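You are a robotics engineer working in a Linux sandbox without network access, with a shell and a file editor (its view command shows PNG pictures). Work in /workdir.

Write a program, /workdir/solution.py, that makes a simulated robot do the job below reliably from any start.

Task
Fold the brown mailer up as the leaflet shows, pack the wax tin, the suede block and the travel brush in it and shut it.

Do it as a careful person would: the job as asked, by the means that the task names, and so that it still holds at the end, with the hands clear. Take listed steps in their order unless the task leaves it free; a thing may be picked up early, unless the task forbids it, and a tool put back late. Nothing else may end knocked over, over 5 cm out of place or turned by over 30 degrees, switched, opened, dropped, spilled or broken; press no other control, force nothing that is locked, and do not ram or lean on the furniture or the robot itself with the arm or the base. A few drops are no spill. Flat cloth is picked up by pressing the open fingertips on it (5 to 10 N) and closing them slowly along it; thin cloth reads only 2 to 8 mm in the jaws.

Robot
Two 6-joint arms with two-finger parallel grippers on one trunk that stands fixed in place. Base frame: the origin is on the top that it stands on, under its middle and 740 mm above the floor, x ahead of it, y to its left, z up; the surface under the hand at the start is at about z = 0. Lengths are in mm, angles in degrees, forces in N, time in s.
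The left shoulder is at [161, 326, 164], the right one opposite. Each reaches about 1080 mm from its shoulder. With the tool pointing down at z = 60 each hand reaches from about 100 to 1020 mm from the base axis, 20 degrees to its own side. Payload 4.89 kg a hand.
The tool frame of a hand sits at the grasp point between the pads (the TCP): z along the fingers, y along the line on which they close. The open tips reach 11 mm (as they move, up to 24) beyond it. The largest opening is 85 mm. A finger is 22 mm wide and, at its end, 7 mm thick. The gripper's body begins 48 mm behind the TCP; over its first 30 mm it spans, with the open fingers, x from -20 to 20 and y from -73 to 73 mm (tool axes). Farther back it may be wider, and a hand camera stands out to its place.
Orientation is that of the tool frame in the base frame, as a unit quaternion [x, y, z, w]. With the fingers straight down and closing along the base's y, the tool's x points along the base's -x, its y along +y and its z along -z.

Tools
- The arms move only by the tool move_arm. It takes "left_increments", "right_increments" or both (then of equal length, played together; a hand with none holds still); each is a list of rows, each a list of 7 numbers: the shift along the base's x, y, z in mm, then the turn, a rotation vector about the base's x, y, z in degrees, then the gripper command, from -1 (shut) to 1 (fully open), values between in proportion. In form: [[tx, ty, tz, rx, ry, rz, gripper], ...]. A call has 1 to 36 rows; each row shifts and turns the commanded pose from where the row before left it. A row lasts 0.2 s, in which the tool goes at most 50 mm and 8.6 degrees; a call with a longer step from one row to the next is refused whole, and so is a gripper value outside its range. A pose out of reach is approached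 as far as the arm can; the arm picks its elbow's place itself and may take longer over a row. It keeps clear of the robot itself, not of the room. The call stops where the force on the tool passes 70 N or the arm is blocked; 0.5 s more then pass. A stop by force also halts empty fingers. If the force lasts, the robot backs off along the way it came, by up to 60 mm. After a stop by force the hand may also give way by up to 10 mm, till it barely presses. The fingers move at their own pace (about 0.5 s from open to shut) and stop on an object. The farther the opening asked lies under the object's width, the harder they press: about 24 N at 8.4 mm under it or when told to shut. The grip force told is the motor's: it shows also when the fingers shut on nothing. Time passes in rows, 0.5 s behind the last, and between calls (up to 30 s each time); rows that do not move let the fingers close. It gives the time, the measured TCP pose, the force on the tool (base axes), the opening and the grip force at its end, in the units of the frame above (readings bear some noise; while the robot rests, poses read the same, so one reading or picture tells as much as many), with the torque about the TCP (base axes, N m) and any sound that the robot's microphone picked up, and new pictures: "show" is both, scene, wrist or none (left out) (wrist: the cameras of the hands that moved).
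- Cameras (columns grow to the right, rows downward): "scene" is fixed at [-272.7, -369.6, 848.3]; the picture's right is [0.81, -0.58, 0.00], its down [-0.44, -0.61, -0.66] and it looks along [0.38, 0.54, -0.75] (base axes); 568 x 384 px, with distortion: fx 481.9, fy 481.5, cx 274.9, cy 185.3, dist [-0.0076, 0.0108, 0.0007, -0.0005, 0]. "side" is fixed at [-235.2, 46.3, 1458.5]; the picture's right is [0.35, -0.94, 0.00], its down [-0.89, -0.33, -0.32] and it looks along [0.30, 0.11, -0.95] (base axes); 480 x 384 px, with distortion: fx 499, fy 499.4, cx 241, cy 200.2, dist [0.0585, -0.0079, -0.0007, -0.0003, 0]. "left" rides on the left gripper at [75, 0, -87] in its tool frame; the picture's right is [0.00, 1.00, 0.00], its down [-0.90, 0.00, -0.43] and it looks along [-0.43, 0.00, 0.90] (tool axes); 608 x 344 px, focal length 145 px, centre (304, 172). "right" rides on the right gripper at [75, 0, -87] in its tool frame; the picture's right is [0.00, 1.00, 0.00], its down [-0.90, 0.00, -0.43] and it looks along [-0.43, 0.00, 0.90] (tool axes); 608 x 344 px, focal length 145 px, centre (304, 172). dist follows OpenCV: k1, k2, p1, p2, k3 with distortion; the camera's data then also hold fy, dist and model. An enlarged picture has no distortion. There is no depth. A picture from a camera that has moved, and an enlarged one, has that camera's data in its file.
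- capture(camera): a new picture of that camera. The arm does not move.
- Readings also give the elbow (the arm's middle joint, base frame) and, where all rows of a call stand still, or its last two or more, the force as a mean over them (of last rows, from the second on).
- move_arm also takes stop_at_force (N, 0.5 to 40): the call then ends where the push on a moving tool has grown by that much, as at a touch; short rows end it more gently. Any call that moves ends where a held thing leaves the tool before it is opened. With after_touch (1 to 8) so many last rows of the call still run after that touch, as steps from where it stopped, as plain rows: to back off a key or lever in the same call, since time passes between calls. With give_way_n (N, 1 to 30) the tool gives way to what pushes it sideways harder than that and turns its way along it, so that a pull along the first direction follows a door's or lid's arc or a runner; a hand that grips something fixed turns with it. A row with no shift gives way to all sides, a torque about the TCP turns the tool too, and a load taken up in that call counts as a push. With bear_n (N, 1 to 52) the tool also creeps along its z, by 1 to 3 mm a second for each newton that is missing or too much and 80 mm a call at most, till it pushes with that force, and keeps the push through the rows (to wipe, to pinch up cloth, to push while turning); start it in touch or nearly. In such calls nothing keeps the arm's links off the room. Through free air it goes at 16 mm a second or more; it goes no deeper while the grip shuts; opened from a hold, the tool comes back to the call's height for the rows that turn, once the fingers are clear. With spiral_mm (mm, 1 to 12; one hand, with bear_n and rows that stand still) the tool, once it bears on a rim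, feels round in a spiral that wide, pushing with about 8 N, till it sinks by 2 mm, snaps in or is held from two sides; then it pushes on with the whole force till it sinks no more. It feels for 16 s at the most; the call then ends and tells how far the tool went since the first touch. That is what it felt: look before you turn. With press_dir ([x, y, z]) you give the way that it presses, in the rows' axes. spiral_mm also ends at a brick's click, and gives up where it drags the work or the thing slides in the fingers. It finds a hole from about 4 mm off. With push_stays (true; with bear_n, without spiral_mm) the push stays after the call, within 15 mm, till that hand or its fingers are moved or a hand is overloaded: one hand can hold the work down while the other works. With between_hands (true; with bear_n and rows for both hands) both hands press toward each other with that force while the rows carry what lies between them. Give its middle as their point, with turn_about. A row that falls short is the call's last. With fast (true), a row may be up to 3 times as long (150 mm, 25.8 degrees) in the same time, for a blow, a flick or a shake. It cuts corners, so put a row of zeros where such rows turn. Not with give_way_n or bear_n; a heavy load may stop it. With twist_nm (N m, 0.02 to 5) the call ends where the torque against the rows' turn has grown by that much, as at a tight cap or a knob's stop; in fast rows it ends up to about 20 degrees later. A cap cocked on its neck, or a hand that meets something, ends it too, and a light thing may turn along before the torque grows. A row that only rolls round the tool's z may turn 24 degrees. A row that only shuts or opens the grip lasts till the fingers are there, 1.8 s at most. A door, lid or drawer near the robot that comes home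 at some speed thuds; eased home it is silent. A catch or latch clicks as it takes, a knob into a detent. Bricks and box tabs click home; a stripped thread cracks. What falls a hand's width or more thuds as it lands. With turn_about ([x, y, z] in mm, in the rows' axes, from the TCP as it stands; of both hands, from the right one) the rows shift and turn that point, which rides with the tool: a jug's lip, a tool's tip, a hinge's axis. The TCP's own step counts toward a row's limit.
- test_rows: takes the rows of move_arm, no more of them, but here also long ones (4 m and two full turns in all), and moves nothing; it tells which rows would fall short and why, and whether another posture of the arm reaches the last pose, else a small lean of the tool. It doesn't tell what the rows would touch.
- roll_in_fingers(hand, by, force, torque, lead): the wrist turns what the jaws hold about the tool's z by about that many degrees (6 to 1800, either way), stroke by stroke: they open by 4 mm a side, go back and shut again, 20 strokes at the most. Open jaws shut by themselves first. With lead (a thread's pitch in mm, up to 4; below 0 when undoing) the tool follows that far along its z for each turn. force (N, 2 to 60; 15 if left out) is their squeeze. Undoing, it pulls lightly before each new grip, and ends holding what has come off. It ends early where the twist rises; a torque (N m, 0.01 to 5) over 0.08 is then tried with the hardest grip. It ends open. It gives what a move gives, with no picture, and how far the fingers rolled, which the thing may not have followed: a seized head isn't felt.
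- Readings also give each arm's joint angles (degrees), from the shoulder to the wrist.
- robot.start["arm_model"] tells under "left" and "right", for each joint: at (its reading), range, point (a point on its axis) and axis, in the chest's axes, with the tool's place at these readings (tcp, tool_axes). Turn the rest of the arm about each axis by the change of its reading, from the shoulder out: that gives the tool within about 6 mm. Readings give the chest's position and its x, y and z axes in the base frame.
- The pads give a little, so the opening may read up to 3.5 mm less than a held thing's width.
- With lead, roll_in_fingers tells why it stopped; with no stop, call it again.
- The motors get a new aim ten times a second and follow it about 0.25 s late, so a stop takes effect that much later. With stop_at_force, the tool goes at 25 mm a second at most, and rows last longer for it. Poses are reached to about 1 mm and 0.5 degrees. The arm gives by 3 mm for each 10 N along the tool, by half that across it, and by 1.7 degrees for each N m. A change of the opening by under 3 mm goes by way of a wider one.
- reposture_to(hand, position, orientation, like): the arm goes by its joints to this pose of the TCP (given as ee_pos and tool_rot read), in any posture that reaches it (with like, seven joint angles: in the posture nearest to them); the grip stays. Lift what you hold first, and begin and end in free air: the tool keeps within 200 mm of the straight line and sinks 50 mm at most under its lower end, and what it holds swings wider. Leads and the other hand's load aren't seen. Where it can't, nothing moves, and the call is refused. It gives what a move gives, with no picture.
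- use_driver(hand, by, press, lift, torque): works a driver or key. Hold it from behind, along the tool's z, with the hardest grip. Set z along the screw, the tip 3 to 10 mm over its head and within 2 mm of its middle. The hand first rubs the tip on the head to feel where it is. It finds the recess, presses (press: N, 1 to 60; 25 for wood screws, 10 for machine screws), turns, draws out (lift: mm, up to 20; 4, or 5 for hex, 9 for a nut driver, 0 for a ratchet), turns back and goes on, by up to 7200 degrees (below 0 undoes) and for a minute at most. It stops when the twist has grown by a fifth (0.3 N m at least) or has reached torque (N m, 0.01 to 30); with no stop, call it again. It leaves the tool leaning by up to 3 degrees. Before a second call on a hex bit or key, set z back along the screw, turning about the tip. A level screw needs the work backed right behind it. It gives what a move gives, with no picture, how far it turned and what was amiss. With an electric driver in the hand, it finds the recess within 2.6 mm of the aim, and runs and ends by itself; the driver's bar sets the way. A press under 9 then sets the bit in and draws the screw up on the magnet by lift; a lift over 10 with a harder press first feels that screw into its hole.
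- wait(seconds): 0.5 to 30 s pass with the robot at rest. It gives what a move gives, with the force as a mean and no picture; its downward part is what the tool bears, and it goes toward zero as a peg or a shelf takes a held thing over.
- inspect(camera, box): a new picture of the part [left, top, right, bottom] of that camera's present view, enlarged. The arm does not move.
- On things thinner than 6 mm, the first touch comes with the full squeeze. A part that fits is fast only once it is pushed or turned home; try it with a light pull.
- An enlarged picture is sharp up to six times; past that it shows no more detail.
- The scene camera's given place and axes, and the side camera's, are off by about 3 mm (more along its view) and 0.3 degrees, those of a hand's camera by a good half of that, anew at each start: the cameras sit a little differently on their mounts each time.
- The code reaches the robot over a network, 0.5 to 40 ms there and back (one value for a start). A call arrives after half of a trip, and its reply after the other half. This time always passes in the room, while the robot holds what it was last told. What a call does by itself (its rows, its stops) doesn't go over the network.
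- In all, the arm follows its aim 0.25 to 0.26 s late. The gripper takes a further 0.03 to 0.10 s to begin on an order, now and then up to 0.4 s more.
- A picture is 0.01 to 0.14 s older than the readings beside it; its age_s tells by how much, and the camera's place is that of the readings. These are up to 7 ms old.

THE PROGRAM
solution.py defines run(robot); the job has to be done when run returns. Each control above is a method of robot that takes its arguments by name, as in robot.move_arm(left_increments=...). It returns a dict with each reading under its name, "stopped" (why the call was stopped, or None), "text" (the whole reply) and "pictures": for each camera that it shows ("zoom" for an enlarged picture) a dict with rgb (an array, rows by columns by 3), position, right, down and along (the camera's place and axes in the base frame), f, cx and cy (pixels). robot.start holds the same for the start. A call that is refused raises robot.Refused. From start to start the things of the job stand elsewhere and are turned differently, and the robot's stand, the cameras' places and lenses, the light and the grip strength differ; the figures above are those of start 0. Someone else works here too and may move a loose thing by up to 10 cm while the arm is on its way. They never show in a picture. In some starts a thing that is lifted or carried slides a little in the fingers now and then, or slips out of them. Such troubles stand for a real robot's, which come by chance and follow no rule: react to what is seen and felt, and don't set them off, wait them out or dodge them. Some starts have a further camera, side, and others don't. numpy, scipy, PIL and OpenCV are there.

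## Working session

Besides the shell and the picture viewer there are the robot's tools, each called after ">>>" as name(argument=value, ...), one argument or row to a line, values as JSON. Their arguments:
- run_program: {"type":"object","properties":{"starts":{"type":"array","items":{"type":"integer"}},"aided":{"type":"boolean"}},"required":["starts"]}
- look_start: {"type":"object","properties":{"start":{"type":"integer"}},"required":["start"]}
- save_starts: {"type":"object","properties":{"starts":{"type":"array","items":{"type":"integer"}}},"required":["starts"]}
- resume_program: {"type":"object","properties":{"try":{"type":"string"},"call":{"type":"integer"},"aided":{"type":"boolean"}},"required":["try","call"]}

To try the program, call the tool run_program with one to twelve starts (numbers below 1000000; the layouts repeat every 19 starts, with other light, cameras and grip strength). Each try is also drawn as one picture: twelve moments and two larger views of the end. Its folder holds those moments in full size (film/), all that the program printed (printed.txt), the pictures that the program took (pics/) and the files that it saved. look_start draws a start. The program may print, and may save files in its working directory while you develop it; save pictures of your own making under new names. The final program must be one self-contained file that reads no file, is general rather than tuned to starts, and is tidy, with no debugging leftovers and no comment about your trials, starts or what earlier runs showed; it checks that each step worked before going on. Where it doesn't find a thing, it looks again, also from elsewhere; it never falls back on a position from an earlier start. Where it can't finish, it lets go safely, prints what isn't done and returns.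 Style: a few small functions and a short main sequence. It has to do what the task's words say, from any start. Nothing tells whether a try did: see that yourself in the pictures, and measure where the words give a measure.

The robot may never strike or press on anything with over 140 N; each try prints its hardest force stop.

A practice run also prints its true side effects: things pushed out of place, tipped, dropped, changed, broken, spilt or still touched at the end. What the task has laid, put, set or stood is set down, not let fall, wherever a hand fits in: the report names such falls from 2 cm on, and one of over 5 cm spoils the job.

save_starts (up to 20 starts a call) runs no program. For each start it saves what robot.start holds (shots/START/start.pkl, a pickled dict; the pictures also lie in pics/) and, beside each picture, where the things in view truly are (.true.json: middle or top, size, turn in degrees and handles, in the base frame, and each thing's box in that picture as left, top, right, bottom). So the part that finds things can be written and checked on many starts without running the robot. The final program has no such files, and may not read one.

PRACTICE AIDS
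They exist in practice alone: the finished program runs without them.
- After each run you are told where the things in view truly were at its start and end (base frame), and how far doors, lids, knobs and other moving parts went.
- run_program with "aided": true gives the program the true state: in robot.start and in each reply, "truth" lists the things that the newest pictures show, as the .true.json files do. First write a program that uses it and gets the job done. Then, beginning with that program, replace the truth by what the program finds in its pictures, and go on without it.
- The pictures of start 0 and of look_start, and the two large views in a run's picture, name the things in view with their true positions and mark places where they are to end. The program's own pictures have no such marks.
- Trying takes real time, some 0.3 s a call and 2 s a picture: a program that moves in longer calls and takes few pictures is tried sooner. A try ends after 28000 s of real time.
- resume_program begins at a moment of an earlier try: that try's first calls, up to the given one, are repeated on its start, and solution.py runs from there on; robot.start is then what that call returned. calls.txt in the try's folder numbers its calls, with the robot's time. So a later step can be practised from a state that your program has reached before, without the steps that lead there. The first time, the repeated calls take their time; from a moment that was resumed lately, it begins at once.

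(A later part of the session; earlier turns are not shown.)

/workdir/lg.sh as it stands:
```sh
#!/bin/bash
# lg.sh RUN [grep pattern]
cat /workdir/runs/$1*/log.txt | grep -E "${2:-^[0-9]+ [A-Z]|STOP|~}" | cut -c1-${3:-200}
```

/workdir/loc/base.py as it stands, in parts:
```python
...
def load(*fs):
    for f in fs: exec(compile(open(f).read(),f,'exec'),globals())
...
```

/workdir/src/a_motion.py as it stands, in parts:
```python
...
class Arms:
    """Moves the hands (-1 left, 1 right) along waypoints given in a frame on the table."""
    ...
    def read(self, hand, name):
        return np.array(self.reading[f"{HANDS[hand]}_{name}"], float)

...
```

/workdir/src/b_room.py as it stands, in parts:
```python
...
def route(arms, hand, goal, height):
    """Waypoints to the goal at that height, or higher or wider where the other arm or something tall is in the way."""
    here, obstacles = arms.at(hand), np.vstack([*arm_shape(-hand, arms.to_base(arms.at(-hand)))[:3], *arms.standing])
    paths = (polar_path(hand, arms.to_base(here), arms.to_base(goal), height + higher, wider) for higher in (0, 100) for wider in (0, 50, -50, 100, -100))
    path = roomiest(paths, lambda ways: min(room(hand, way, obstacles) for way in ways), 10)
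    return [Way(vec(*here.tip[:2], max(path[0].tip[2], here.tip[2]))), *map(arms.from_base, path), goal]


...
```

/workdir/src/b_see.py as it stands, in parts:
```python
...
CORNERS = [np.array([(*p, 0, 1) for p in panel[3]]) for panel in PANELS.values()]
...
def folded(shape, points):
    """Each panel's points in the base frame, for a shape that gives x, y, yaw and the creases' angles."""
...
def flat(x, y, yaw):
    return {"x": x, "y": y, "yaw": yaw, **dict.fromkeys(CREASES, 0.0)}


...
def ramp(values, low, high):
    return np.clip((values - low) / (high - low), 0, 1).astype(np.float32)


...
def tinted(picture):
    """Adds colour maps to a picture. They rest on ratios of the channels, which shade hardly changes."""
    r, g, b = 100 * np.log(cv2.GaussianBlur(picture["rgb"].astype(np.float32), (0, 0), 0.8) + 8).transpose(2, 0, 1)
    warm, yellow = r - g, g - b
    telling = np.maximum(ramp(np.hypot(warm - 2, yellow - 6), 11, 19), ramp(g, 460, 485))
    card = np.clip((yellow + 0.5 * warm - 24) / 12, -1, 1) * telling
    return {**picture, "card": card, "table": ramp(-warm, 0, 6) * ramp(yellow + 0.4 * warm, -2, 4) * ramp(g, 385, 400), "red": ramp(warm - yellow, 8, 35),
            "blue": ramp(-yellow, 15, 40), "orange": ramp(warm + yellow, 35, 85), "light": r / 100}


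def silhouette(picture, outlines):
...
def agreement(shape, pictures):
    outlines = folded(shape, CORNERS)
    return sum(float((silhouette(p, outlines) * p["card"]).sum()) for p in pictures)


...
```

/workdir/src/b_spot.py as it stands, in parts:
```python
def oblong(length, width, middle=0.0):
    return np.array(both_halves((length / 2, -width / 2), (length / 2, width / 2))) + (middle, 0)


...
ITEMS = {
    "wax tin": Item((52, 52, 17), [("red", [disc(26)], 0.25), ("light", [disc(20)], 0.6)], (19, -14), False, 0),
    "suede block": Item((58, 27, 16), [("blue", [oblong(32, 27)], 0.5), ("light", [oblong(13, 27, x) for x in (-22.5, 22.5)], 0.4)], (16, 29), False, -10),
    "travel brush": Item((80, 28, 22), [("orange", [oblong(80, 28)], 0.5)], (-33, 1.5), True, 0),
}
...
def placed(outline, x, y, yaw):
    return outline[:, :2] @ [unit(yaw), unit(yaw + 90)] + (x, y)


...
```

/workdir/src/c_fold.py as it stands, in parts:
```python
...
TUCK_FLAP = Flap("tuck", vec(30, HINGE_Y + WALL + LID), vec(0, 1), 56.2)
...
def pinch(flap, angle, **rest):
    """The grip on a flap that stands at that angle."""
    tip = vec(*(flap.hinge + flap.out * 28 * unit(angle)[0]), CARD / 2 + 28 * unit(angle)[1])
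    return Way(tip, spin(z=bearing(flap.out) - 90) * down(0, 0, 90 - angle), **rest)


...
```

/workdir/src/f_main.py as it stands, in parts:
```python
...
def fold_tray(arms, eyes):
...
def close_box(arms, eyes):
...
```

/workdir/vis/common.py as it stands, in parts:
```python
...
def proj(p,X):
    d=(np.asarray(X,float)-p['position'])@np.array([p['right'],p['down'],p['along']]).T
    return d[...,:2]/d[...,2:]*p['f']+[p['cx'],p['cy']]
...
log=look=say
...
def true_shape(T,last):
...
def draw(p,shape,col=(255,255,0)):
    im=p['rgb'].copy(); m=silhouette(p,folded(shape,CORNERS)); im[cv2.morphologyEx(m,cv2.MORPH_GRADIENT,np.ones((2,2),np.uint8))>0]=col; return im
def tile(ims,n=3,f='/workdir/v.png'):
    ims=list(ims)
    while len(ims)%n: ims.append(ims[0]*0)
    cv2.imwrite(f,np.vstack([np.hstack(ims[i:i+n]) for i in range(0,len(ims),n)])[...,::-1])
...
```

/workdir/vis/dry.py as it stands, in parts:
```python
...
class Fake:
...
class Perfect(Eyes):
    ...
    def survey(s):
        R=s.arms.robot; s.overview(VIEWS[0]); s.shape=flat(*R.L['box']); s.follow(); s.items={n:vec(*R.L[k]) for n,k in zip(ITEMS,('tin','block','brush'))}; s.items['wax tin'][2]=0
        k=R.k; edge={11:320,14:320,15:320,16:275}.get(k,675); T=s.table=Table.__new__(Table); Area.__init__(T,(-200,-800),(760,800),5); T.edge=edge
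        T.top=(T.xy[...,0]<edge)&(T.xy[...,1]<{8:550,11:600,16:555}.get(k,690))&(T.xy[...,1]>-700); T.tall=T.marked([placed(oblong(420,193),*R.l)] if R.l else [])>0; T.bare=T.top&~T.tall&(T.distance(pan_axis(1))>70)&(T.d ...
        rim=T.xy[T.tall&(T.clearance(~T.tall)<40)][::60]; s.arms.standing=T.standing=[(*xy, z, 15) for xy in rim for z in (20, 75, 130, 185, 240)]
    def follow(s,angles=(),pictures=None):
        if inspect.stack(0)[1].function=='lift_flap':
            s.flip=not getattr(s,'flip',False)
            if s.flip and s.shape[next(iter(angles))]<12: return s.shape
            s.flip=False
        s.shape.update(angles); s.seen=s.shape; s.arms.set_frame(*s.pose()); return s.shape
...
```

View /workdir/runs/033_start7/film.png

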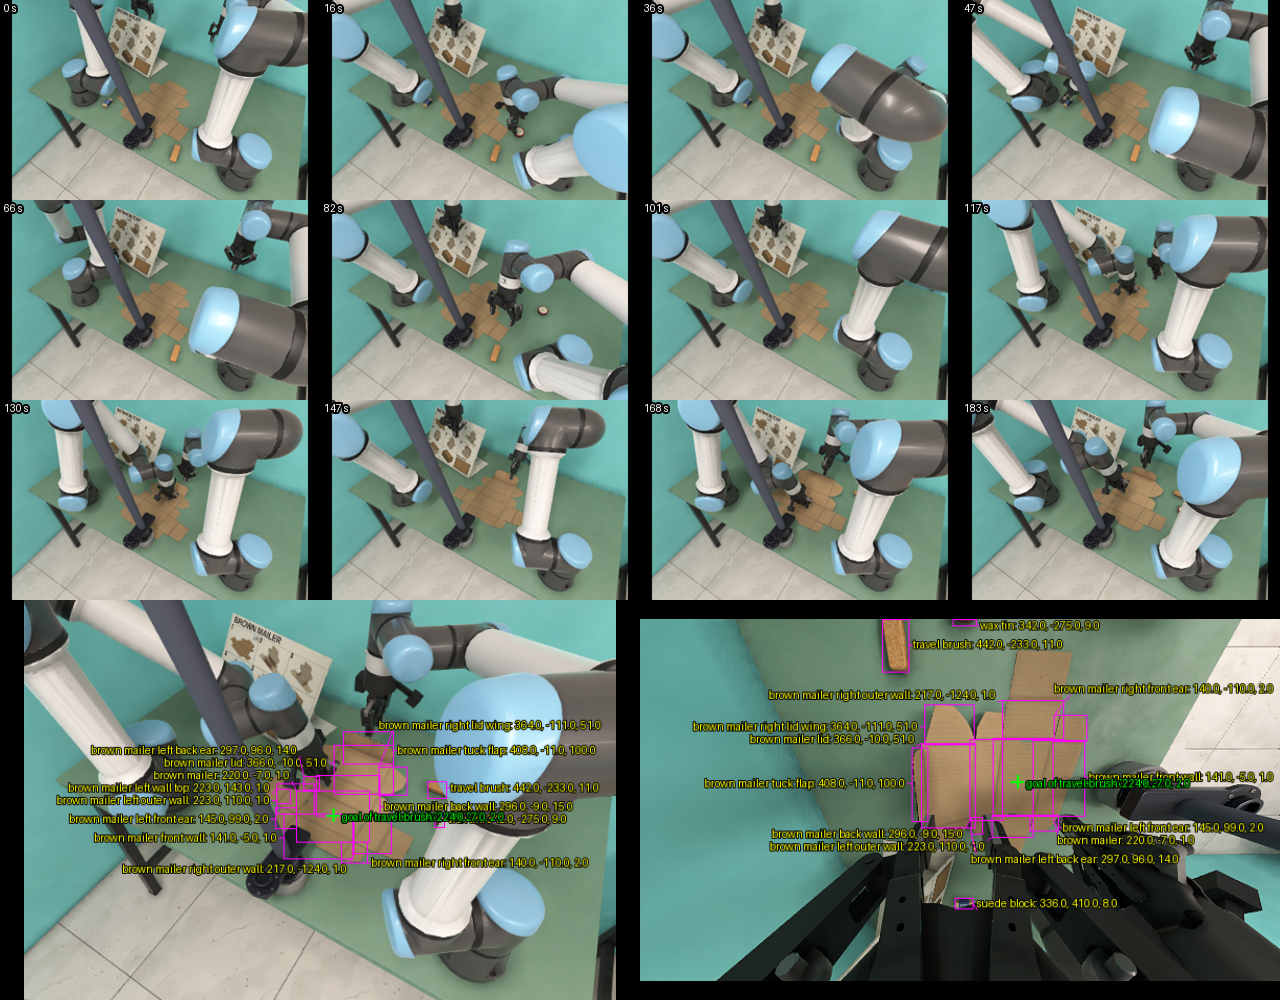

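```bash
cd /workdir && grep -H -E 'passed its limit|left the tool' runs/0{1,2,3}*/log.txt | sed -E 's/runs.//; s/.log.txt//; s/\(the readings.*//; s/ (o|t|i)[RL]=[0-9-]+//g' | cut -c1-230 | tail -30; for r in 3 8 14; do ./lg.sh 033_start$r 'fold_back_wall:77[3-6]' 150; done
```

```text
013_start10:catch t=55.7  |l F[-1.2  0.3  4.5] e[ 0.3  1.5 11.5] STOP stopped in row 4 (right hand): the force on the tool passed its limit at 70 N 
017_start10:catch t=63.5  |l F[-0.3  1.2  5. ] e[ 0.6  0.6 11.7] STOP stopped in row 4 (right hand): the force on the tool passed its limit at 70 N 
017_start10:catch t=70.5  STOP stopped in row 4 (right hand): the force on the tool passed its limit at 70 N 
017_start10:catch t=77.9  STOP stopped in row 4 (right hand): the force on the tool passed its limit at 70 N 
018_start10:ear t=98.0 [251 -5 1 -83 0] front=90 back=78 beL=-12 beR=-12 lid=-41 |l F[-0.5 -0.4  4. ] e[ 0. -0. -0.] STOP stopped in row 6 (left hand): the force on the tool passed its limit at 70 N 
021_start10:FAILED stopped in row 2 (left hand): the held thing left the tool; the commanded pose is now the measured one
021_start10:end t=174.9 [247 -13 1 -89 0] beL=90 feL=90 feR=93 beR=90 front=77 back=69 o13.3 |r F[0.5 0.5 4.4] e[0. 0. 0.] STOP stopped in row 2 (left hand): the held thing left the tool; the commanded pose is now the measured one
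024_start10:FAILED stopped in row 2 (right hand): the force on the tool passed its limit at 81 N 
024_start10:end t=227.8 [247 -24 1 -90 0] front=89 back=82 lid=-39 STOP stopped in row 2 (right hand): the force on the tool passed its limit at 81 N 
029_start17:FAILED stopped in row 6 (left hand): the force on the tool passed its limit at 70 N 
029_start17:end t=53.7 [239 -10 1 -91 0] tuck=36 lid=-2 back=27 |l F[-0.6 -1.3  4.2] e[0. 0. 0.] |r F[2.3 1.5 1.4] e[ 0.  -0.  -0.1] o2.0 STOP stopped in row 6 (left hand): the force on the tool passed its limit at 70 N 
032_start36:STOP stopped in row 27 (right hand): the held thing left the tool; the commanded pose is now th
032_start36:STOP stopped in row 6 (right hand): the force on the tool passed its limit at 70 N (the reading
032_start36:FAILED stopped in row 6 (right hand): the force on the tool passed its limit at 70 N 
032_start36:end t=282.8 [249 -10 1 -88 0] front=88 back=82 lid=-37 tuck=45 |r21 o51.9 STOP stopped in row 6 (right hand): the force on the tool passed its limit at 70 N 
033_start14:455   c237 pick:934<handle R[14 50 19] e[-1. 0.1 -32.4] rF[0 0 3] o45.4 STOP stopped in row 6 (right hand): the force on the tool passed its limit at 70 N 
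033_start14:455 FAILED pick:934<handle stopped in row 6 (right hand): the force on the tool passed its limit at 70 N 
033_start7:157   c77 fold_back_wall:773<fold lF[0 0 4] R[30 147 156] e[-0.1 138.7 -29.5] o6.4 STOP stopped in row 12 (left hand): the force on the tool passed its limit at 70 N 
033_start7:168   c80 fold_back_wall:775<fold lF[2 0 3] R[30 101 150] e[0.4 80. 2.2] STOP stopped in row 14 (right hand): the held thing left the tool; the commanded pose is now the measured one
124   c64 fold_back_wall:773<fold lF[-3 -1 39] R[30 10 184] rF[-3 1 -4] o1.9
128   c65 fold_back_wall:774<fold lF[-3 0 37] R[30 212 77] rF[-3 -5 -2] o1.9
133   c66 fold_back_wall:775<fold lF[-3 -1 37] R[30 22 151] e[0.4 0.4 4. ] rF[5 0 8] o1.9
141   c67 fold_back_wall:776<fold lF[-3 -1 36] R[30 40 159] rF[5 1 1] o1.9
142   c68 fold_back_wall:776<fold lF[-4 0 37] R[30 110 164] o1.9
143   c78 fold_back_wall:773<fold lF[-5 0 39] R[30 9 188] rF[0 2 -5] o2.0
147   c79 fold_back_wall:774<fold lF[-4 2 37] R[30 211 78] rF[0 -10 -4] o2.0
152   c80 fold_back_wall:775<fold lF[-3 -2 36] R[30 23 153] e[0.3 1.5 5.3] rF[-1 2 6] o2.0
159   c81 fold_back_wall:776<fold lF[-4 -3 37] R[31 40 161] rF[-2 0 2] o2.0
161   c82 fold_back_wall:776<fold lF[-2 -2 36] R[31 109 164] o2.0
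163   c82 fold_back_wall:773<fold lF[-4 -1 39] R[30 9 186] rF[2 1 -6] o2.2
167   c83 fold_back_wall:774<fold lF[-3 1 36] R[29 213 79] rF[-1 -3 -1] o2.2
172   c84 fold_back_wall:775<fold lF[-3 -4 37] R[30 22 153] e[0.2 0.7 5.1] rF[1 1 7] o2.2
180   c85 fold_back_wall:776<fold lF[-2 -4 36] R[30 40 160] o2.2
181   c86 fold_back_wall:776<fold lF[-2 -3 37] R[30 110 164] rF[3 0 -1] o2.2
```

```bash
cd /workdir && cat >> vis/common.py <<'EOF'
def recs(run):
    out=[]; d=glob.glob(f'/workdir/runs/{run}')[0]
    with open(d+'/rec.pk','rb') as f:
        try:
            while 1: r=pickle.load(f); r['dir']=d; out.append(r)
        except EOFError: pass
    return out
def rpics(r): return [tinted({**p,'rgb':cv2.imread(f"{r['dir']}/pics/{p['n']:03d}_{p['cam']}.png")[...,::-1].copy()}) for p in r['pics']]
def rtruth(r):
    T={}
    for p in r['pics']: T.update(p.get('truth',{}))
    return T
def rec(run,n,kind=None): return next(r for r in recs(run) if r['pics'][0]['n']==n and kind in(None,r['kind']))
EOF
cd vis && python3 - <<'EOF'
from common import *
ims=[]
for n in (98,112,262):
    r=rec('033_start3',n); ps=rpics(r); ts=true_shape(rtruth(r),r['seen']); ims+=[draw(p,ts) for p in ps]
    print(n,[round(agreement({**r['before'],**{k:f*v+(1-f)*r['before'][k] for k,v in r['angles'].items()}},ps)-agreement(ts,ps)) for f in np.arange(0,1.15,.1)])
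tile(ims,2)
EOF
```

```text
[ WARN:0@0.853] global loadsave.cpp:275 findDecoder imread_('/workdir/runs/033_start3/pics/098_left.png'): can't open/read file: check file path/integrity
Traceback (most recent call last):
  File "<stdin>", line 4, in <module>
  File "/workdir/vis/common.py", line 55, in rpics
    def rpics(r): return [tinted({**p,'rgb':cv2.imread(f"{r['dir']}/pics/{p['n']:03d}_{p['cam']}.png")[...,::-1].copy()}) for p in r['pics']]
                                            ~~~~~~~~~~~~~~~~~~~~~~~~~~~~~~~~~~~~~~~~~~~~~~~~~~~~~~~~~~^^^^^^^^^^
TypeError: 'NoneType' object is not subscriptable
```

View /workdir/v.png

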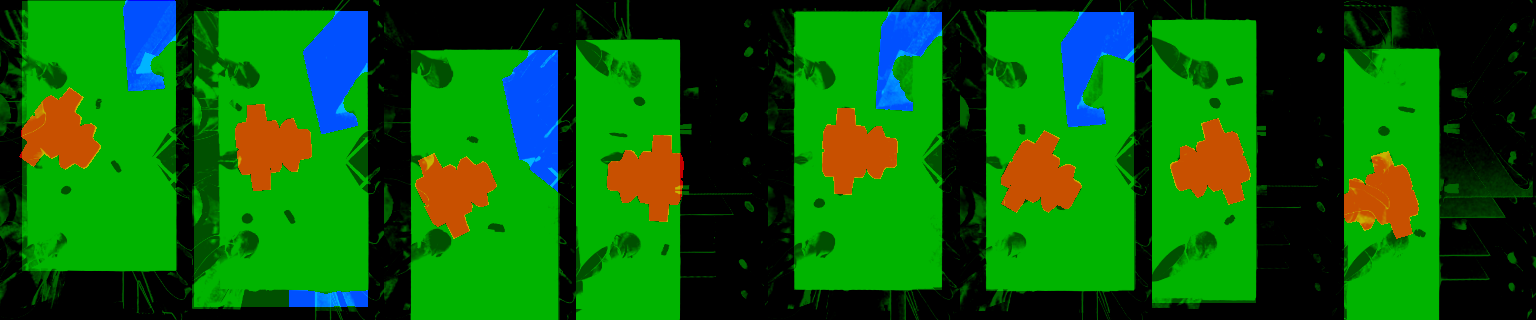

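```bash
cd /workdir && ls runs/033_start3/pics | grep png | tr '\n' ' '; ls runs/033_start3 
```

```text
000_left.png 000_right.png 000_scene.png 000_side.png 002_left.png 003_right.png 006_left.png 007_right.png 011_left.png 016_left.png 017_right.png 022_left.png 028_right.png 033_right.png 034_left.png 039_right.png 046_left.png 047_right.png 053_left.png 054_right.png 061_left.png 062_right.png 070_left.png 071_right.png 074_left.png 075_right.png 089_left.png 090_right.png 097_left.png 098_right.png 105_left.png 106_right.png 111_left.png 112_right.png 121_left.png 122_right.png 127_left.png 128_right.png 137_left.png 138_right.png 143_left.png 144_right.png 149_left.png 150_right.png 154_left.png 155_right.png 164_left.png 165_right.png 172_left.png 173_right.png 180_left.png 181_right.png 193_left.png 194_right.png 201_left.png 202_right.png 209_left.png 210_right.png 222_left.png 223_right.png 227_right.png 233_right.png 234_left.png 238_right.png 241_right.png 245_right.png 246_left.png 250_right.png 254_left.png 258_left.png 259_right.png 263_left.png 267_right.png 271_right.png 272_left.png 276_right.png 279_left.png 280_right.png 290_left.png 291_right.png 301_left.png 302_right.png 312_left.png 313_right.png 322_left.png 323_right.png calls.txt
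film
film.png
log.txt
pics
printed.txt
rec.pk
solution.py
```

```bash
cd /workdir && cat >> vis/common.py <<'EOF'
import functools
@functools.lru_cache(None)
def files(d):
    caps=[int(l.split()[0]) for l in open(d+'/calls.txt') if 'capture' in l]
    fs=sorted((f for f in glob.glob(d+'/pics/*.png') if '/000_' not in f),key=lambda f:int(os.path.basename(f).split('_')[0])); assert len(fs)==len(caps),(len(fs),len(caps))
    return dict(zip(caps,fs))
def rpics(r): return [tinted({**p,'rgb':cv2.imread(files(r['dir'])[p['n']])[...,::-1].copy()}) for p in r['pics']]
EOF
cd vis && python3 - <<'EOF'
from common import *
ims=[]
for n in (98,112,262):
    r=rec('033_start3',n); ps=rpics(r); ts=true_shape(rtruth(r),r['seen']); ims+=[draw(p,ts) for p in ps]
    print(n,[round(agreement({**r['before'],**{k:f*v+(1-f)*r['before'][k] for k,v in r['angles'].items()}},ps)-agreement(ts,ps)) for f in np.arange(0,1.15,.1)])
tile(ims,2)
EOF
```

```text
98 [-4341, -3731, -3143, -2703, -2232, -1803, -1602, -1510, -1480, -1703, -1977, -2227]
112 [-411, -490, -511, -515, -559, -551, -577, -597, -629, -669, -661, -689]
262 [385, 773, 1013, 1146, 1217, 1290, 1266, 1244, 1177, 1058, 874, 379]
```

View /workdir/v.png

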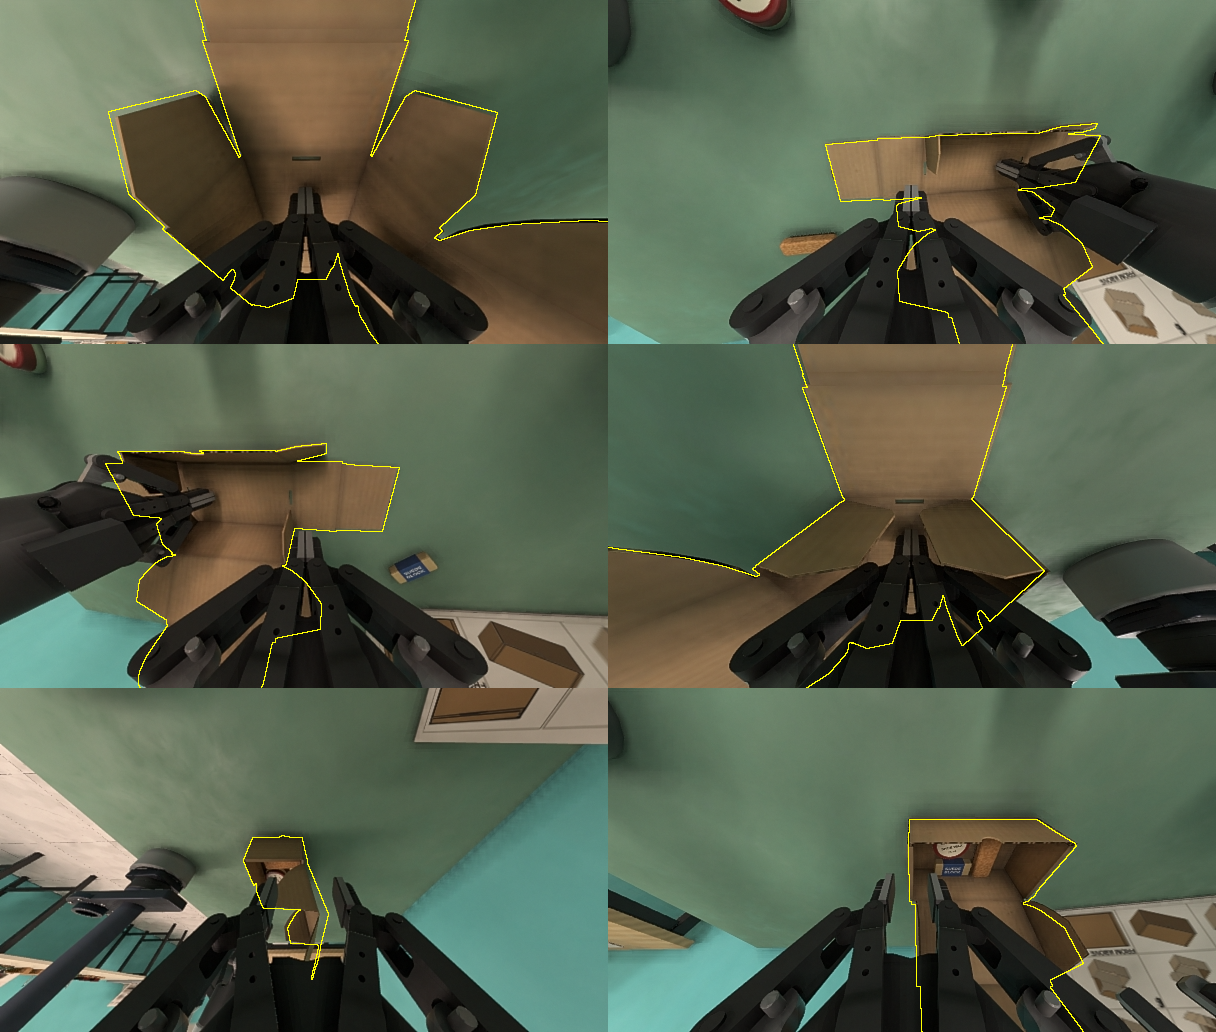

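```bash
cd /workdir/vis && python3 - <<'EOF'
from common import *
ims=[]
for n in (112,262):
    r=rec('033_start3',n); ps=rpics(r); ims+=[np.uint8(np.dstack([127+127*p['card']]*3)) for p in ps]
tile([cv2.resize(i,None,fx=.75,fy=.75) for i in ims],2)
def at(p,x,y):
    r,g,b=100*np.log(p['rgb'][y-2:y+3,x-2:x+3].reshape(-1,3).mean(0)+8); return f'w{r-g:.0f} y{g-b:.0f} g{g:.0f}'
p=rpics(rec('033_start3',112)); print('card',[at(p[0],*q) for q in((360,150),(230,150),(200,250),(240,125))],[at(p[1],*q) for q in((300,80),(240,200),(380,200),(60,300))]); print('grip',[at(p[0],*q) for q in((250,300),(420,290),(320,300),(80,200),(140,170))]);print('table',[at(p[0],*q) for q in((100,50),(500,80),(330,210))], 'wall',at(p[0],60,290),'leaf',[at(p[0],*q) for q in((570,280),(520,300))])
p=rpics(rec('033_start3',262)); print('floor',at(p[0],20,100),'leaf',at(p[1],500,250),at(p[1],490,235))
EOF
```

```text
card ['w24 y32 g466', 'w27 y36 g462', 'w27 y34 g477', 'w23 y40 g398'] ['w20 y31 g479', 'w16 y42 g432', 'w17 y43 g428', 'w20 y32 g460']
grip ['w7 y8 g321', 'w5 y9 g381', 'w10 y8 g312', 'w3 y8 g371', 'w8 y11 g352']
table ['w-14 y22 g486', 'w-17 y22 g471', 'w-21 y25 g449'] wall w-42 y7 g525 leaf ['w7 y13 g498', 'w25 y35 g412']
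floor w10 y9 g538 leaf w25 y41 g442 w26 y41 g445
```

View /workdir/v.png

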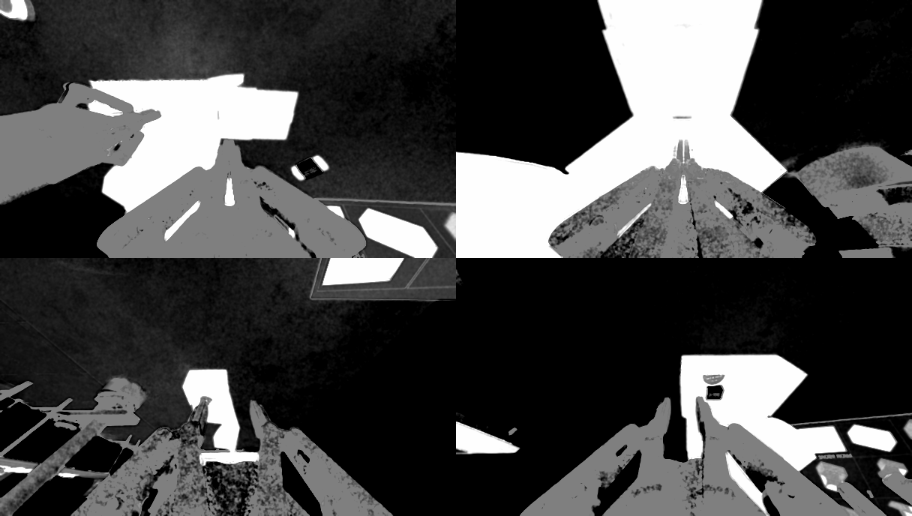

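```bash
cd /workdir/vis && cat >> common.py <<'EOF'
def box_on(im,p,size,pose,z,col):
    pts=np.c_[placed(oblong(*size[:2]),*pose),[z]*4]; cv2.polylines(im,[np.int32(8*proj(p,pts))],True,col,1,shift=3)
def show_close(r):
    p=rpics(r)[0]; im=p['rgb'].copy(); t=p['truth'].get(r['name']); size=ITEMS[r['name']].size
    if t: box_on(im,p,size,(*t['centre'][:2],t['yaw']),t['centre'][2]+size[2]/2,(0,255,0))
    if r['got'] is not None: box_on(im,p,size,r['got'],r['base']+size[2],(255,0,255))
    return im
EOF
python3 - <<'EOF'
from common import *
ims=[]
for run,n in (('3',222),('3',234),('14',228),('7',27),('3',239),('7',32)):
    r=rec('033_start'+run,n,'close'); ims.append(cv2.resize(show_close(r)[90:290,184:424],None,fx=2,fy=2,interpolation=cv2.INTER_CUBIC))
tile(ims,3)
EOF
```

```text
(no output)
```

View /workdir/v.png

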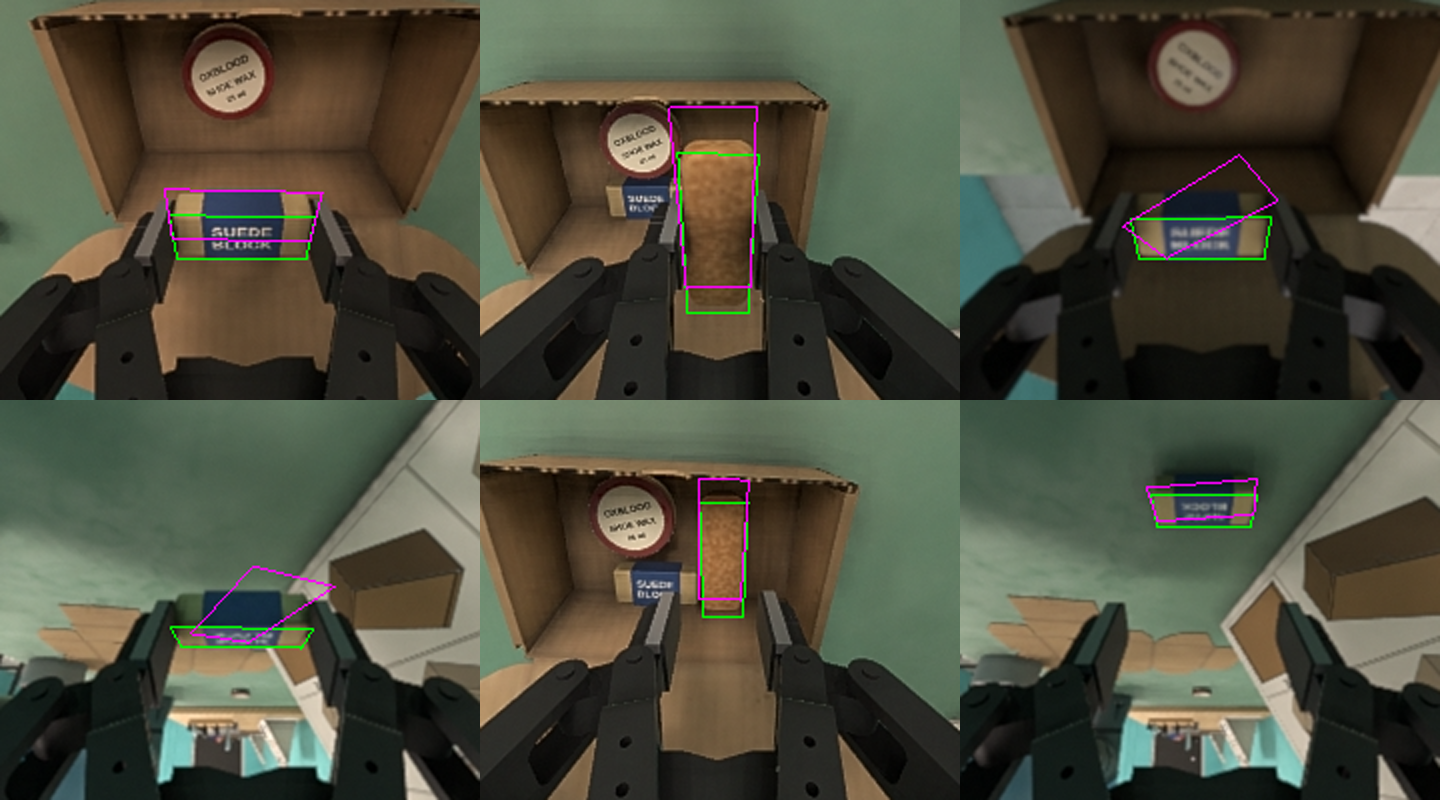

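```bash
cd /workdir/vis && python3 dry.py 7,8,16 fold_front_wall,hold_floor,fold_ear,right_walls,lift_side,roll_side,catch_edge,grip_side,fold_wing,swing_lid,back_up,crease_tuck,tuck_in,shut_lid,square_up | sed -E 's/\([^)]*\)//g'; cd ..; ./lg.sh 033_start8 '^(19[3-9]|20[0-3]) ' 260;  ./lg.sh 033_start14 '^(8[0-9]|9[0-9]) ' 200
```

```text
7 t516 c6 tin-20/56>340,-280 block-32/37>360,520 brush-20/22>440,-240 tin0/48 block-10/36 brush0/82  ! fold_wing:lleaf=-11
8 t485 c4 tin-32/38>420,-240 block0/82>320,260 tin0/73 block-10/23 brush0/44  ! fold_ear:rself=-11 roll_side:rself=-5
16 t661 c8 tin-20/40>220,320 block-42/29>220,-640 brush-20/5>220,440 tin-20/35>220,160 tin0/41 block-10/54 brush-32/42>220,180 brush0/27  ! fold_ear:rself=2
193   c102 fold_front_wall:788<fold L[-43 12 82] e[1.7 -3. -3. ]
193 SEE fold:1188<fold_tray p103 [226 -24 -87] 370/378 0.2s err[ 0.1 -0.2  0. ] front=86(91) Lfe=-19(-26) Rfe=-20(-26)
194   c105 hold_floor:795<fold_ear L[-41 15 82] e[1.8 -2.8 -2.9] R[67 -91 89]
197   c106 hold_floor:796<fold_ear L[-59 -1 83]
198   c107 press:659<hold_floor L[-42 -1 7]
199   c108 press:661<hold_floor L[-41 -1 4] e[0.8 -0.9 8.2] lF[-3 -4 22]
201   c109 fold_ear:814<fold lF[-3 -3 22] R[116 -81 9]
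203   c110 fold_ear:816<fold lF[-3 -3 22] R[112 -46 11] e[-0.9 -33.4 -74.4] ~right hand out of reach, approached as far as the arm can: row 4 (row 4: the arm would meet the robot's body; short by 9
203 SEE fold:1188<fold_tray p111 [226 -24 -87] 157/198 0.2s err[-0. -0. -0.] front=88(91) Lfe=-17(-26) Rfe=-15(29)
82   c39 grab_flap:749<fetch_blank lF[6 0 29] R[-30 -86 59] o34.2
84   c40 grab_flap:751<fetch_blank lF[4 1 31] R[-30 -62 24] o1.9
86   c41 grab_flap:754<fetch_blank L[-40 21 42]
90   c42 stand_by:270<grab_flap L[185 -256 278]
95   c43 drag:1157<fetch_blank R[148 -73 29] o1.9
95 SEE drag:1159<fetch_blank p44 [174 99 210] 300/335 0.2s err[ 1.7 -0.2  0.1]
97   c46 let_go:186<fetch_blank R[-32 -48 29] o19.8
98   c47 let_go:188<fetch_blank R[-31 -48 74] o19.8
99   c48 let_go:189<fetch_blank L[-218 -48 278] R[-31 -48 132] o19.8
99 SEE fetch_blank:1176<run p49 [191 74 209] 48/125>192/255 0.5s err[-1.5  0.5  0.1] front=75(47)
```

```bash
cd /workdir/vis && cat > ws.py <<'EOF'
import sys; sys.argv=['x','0','fold_front_wall,hold_floor,fold_ear,right_walls,lift_side,roll_side,catch_edge,grip_side,fold_wing,swing_lid,back_up,crease_tuck,tuck_in,shut_lid,square_up,fold_back_wall']
from dry import *
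def go(a):
    k,spot=a; R=Fake(k); R.k=k; Perfect.out=[]; A=Arms(R); E=Perfect(A); E.survey(); E.shape=flat(*spot); E.follow()
    A.go(1,*route(A,1,pinch(TUCK_FLAP,58,opening=0),200)); fold_tray(A,E); close_box(A,E)
    return f"{k} {spot} "+' '.join(f'{f}:{w}={v:.0f}' for (f,w),v in R.worst.items() if v<8 and w!='arms')
if __name__=='__main__':
    from multiprocessing import Pool
    for o in Pool(2).imap(go,eval(os.environ['S'])): print(o)
EOF
S="[(8,s) for s in((240,-10,-90),(225,-10,-90),(225,0,-90),(225,10,-90),(210,10,-90),(240,-10,-100),(225,-10,-100),(225,0,-100),(225,-10,-108),(240,-10,-84),(250,-10,-90))]+[(k,(240,-10,-90)) for k in (0,1,2,4,5,6,9,10,12,13,17,18)]" python3 ws.py
```

```text
8 (240, -10, -90) fold_back_wall:rleaf=3 fold_ear:rself=4
8 (225, -10, -90) fold_ear:rself=-0 roll_side:rself=6 crease_tuck:lmast=5
8 (225, 0, -90) fold_back_wall:rleaf=2 catch_edge:rmast=4 crease_tuck:lmast=4
8 (225, 10, -90) fold_back_wall:rleaf=-6 fold_front_wall:rmast=4 catch_edge:rmast=-5 fold_ear:lself=-0 roll_side:lself=6 crease_tuck:lmast=5
8 (210, 10, -90) fold_back_wall:lmast=8 fold_back_wall:rleaf=-1 fold_front_wall:rmast=1 catch_edge:rmast=-7 hold_floor:lself=2 fold_ear:lself=-4 roll_side:rself=4 roll_side:lself=-10 crease_tuck:lmast=-9 tuck_in:lmast=4 shut_lid:lmast=-0
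8 (240, -10, -100) fold_front_wall:rmast=-6 catch_edge:rmast=-11 fold_ear:rself=8 hold_floor:rself=-19 roll_side:rself=-33
8 (225, -10, -100) fold_front_wall:rmast=-13 catch_edge:rmast=-19 fold_ear:rself=-2 hold_floor:rself=-33 roll_side:rself=-49 back_up:rself=-3
8 (225, 0, -100) fold_front_wall:rmast=-22 catch_edge:rmast=-26 fold_ear:rself=3 hold_floor:rself=-25 fold_ear:lself=6 roll_side:rself=-40 back_up:rself=7
8 (225, -10, -108) fold_front_wall:rmast=-30 catch_edge:rmast=-29 hold_floor:rmast=7 fold_ear:rself=-31 fold_ear:rjoint=7 hold_floor:rself=-60 right_walls:rmast=8 lift_side:rself=-5 catch_edge:rself=1 roll_side:rjoint=-3 roll_side:rself=-86 fold_wing:rself=7 back_up:rself=-24
8 (240, -10, -84) fold_back_wall:rleaf=-25 fold_ear:rself=2 roll_side:lself=3
8 (250, -10, -90) fold_back_wall:rleaf=0 fold_ear:rself=7
0 (240, -10, -90) fold_ear:rself=4
1 (240, -10, -90) fold_ear:rself=4
2 (240, -10, -90) fold_ear:rself=4
4 (240, -10, -90) fold_ear:rself=4
5 (240, -10, -90) fold_ear:rself=4
6 (240, -10, -90) fold_ear:rself=4
9 (240, -10, -90) fold_ear:rself=4 fold_ear:lleaf=1 fold_wing:lleaf=-4
10 (240, -10, -90) fold_ear:rself=4
12 (240, -10, -90) fold_back_wall:lleaf=6 fold_ear:rself=4 fold_ear:lleaf=-1 fold_wing:lleaf=0
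13 (240, -10, -90) fold_back_wall:lleaf=7 fold_ear:rself=4 fold_wing:lleaf=8
17 (240, -10, -90) fold_back_wall:lleaf=5 fold_ear:rself=4 fold_ear:lleaf=-2 fold_wing:lleaf=-2
18 (240, -10, -90) fold_back_wall:lleaf=5 fold_ear:rself=4 fold_ear:lleaf=7
```

```bash
cd /workdir && python3 - <<'EOF'
s=open('src/b_see.py').read()
s=s.replace('''    telling = np.maximum(ramp(np.hypot(warm - 2, yellow - 6), 11, 19), ramp(g, 460, 485))
    card = np.clip((yellow + 0.5 * warm - 24) / 12, -1, 1) * telling
''','''    brown = np.clip((yellow + 0.5 * warm - 24) / 12, -1, 1)
    card = brown * np.where(brown > 0, ramp(yellow, 14, 24), np.maximum(ramp(-warm, 2, 8) * ramp(g, 350, 390), ramp(g, 460, 485)))
''')
s=s.replace('''    outlines = folded(shape, CORNERS)
    return sum(float((silhouette(p, outlines) * p["card"]).sum()) for p in pictures)''','''    """Card pixels under a shape speak for it. Others speak more strongly against it, as other things are brown too."""
    outlines = folded(shape, CORNERS)
    covered = np.concatenate([p["card"][silhouette(p, outlines) > 0] for p in pictures])
    return float(np.minimum(covered, 3 * covered).sum())''')
open('src/b_see.py','w').write(s)
EOF
cd vis && cat > t1.py <<'EOF'
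from common import *
for run in sys.argv[1:]:
  for r in recs(run):
    if r['kind']!='follow' or not r['angles']: continue
    ps=rpics(r); ts=true_shape(rtruth(r),r['seen']); b={**r['before'],**{k:r['seen'][k] for k in('x','y','yaw')}}; k=next(iter(r['angles']))
    a=np.array([agreement({**b,**{k:f*v+(1-f)*b[k] for k,v in r['angles'].items()}},ps) for f in (0,.25,.5,.75,1)])
    print(r['pics'][0]['n'],k,f"{b[k]:.0f}>{r['angles'][k]:.0f} true {ts[k]:.0f}",(a-a[-1])[:-1].round().astype(int))
EOF
python3 t1.py 033_start3 033_start8 033_start7| paste - - | column -t -s $'\t'
```

```text
bash: column: command not found
```

```bash
cd /workdir/vis && python3 t1.py 033_start3 033_start8 033_start7 033_start14| sed -E 's/  +/ /g' | paste - - 
```

```text
42 tuck 0>24 true 0 [5477 4485 2938 1373]	49 tuck 0>24 true 26 [-5729 -4354 -2962 -1445]
71 back 0>81 true 81 [-13718 -15247 -14861 -9759]	78 front 0>24 true 1 [11204 9783 6737 3660]
85 front 0>24 true 26 [-10392 -8092 -5600 -2959]	90 front 26>88 true 88 [-35134 -26704 -14315 -5821]
98 right front ear -16>90 true 94 [-2219 -618 507 888]	103 right back ear -13>90 true 88 [-8553 -6173 -3414 -1309]
112 left back ear -13>90 true 89 [325 303 363 203]	117 left back ear -13>90 true 94 [121 -98 122 95]
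122 left back ear 49>90 true 95 [-175 -166 -111 -28]	126 left front ear -16>90 true 94 [-388 -206 -185 -143]
135 back 68>82 true 82 [-21040 -14937 -9331 -3773]	143 right inner 0>24 true 0 [185 421 225 74]
150 right inner 7>24 true 22 [-2137 -1632 -931 -353]	162 right wall 0>90 true 89 [-11736 -7302 -4780 -1724]
170 left inner 0>24 true 0 [851 783 479 210]	177 left inner 2>24 true 21 [-1924 -1429 -776 -219]
189 left wall 0>90 true 87 [-9284 -5340 -3232 -956]	252 right wing 0>92 true 93 [-8152 -4163 -3591 -3172]
262 left wing 0>92 true 93 [-999 -206 -258 -222]	272 left wing 46>92 true 98 [-488 -522 -436 -316]
282 left wing 51>92 true 100 [-558 -516 -457 -351]	42 tuck 0>24 true -0 [7557 5737 3710 1805]
49 tuck 0>24 true -0 [7304 5614 3628 1730]	56 tuck 0>24 true 1 [6768 5484 3595 1742]
63 tuck 0>24 true 27 [-5465 -4321 -2901 -1420]	85 back 0>81 true 79 [-10048 -11277 -11390 -8598]
91 front 0>24 true 1 [13727 10476 7155 3788]	98 front 0>24 true 26 [-10273 -7970 -5381 -2628]
103 front 26>88 true 91 [-52463 -41045 -24119 -9319]	111 right front ear -15>90 true 29 [9843 7991 4955 2464]
115 right front ear -15>90 true 29 [10090 8014 4792 2452]	119 right front ear -15>90 true 29 [9250 7642 4689 2469]
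55 tuck 0>24 true 0 [1518 1193 802 354]	62 tuck 0>24 true 26 [-4162 -3304 -2095 -982]
86 back 0>81 true 27 [7658 7855 8818 6008]	30 front 0>24 true 0 [3873 3222 2130 1039]
37 front 0>24 true 27 [-7340 -5881 -3927 -1617]	49 front 90>48 true 47 [-4780 -4504 -2790 -1192]
60 tuck 0>24 true 0 [1940 1591 1060 578]	67 tuck 0>24 true 26 [-3636 -2742 -1822 -693]
89 back 0>81 true 81 [-13156 -14502 -14050 -8784]	96 front 77>77 true 47 [0 0 0 0]
101 front 77>88 true 89 [-652 -84 254 71]	109 right front ear -16>90 true 94 [-3443 -2144 -1399 -559]
114 right back ear -13>90 true 89 [-10789 -8045 -4965 -1796]	123 left back ear -13>90 true 90 [-333 -417 -205 -116]
127 left front ear -16>90 true 92 [-479 -13 66 109]	137 back 68>82 true 82 [-19765 -13512 -7772 -2400]
145 right inner 0>24 true -0 [1016 842 523 236]	152 right inner 0>24 true 22 [-2304 -1758 -1096 -252]
165 right wall 0>90 true 90 [-12334 -8015 -5101 -2005]	173 left inner 0>24 true -0 [1569 1253 807 414]
180 left inner 0>24 true 22 [-1932 -1320 -811 -97]	193 left wall 0>90 true 87 [-11701 -7337 -4539 -1397]
```

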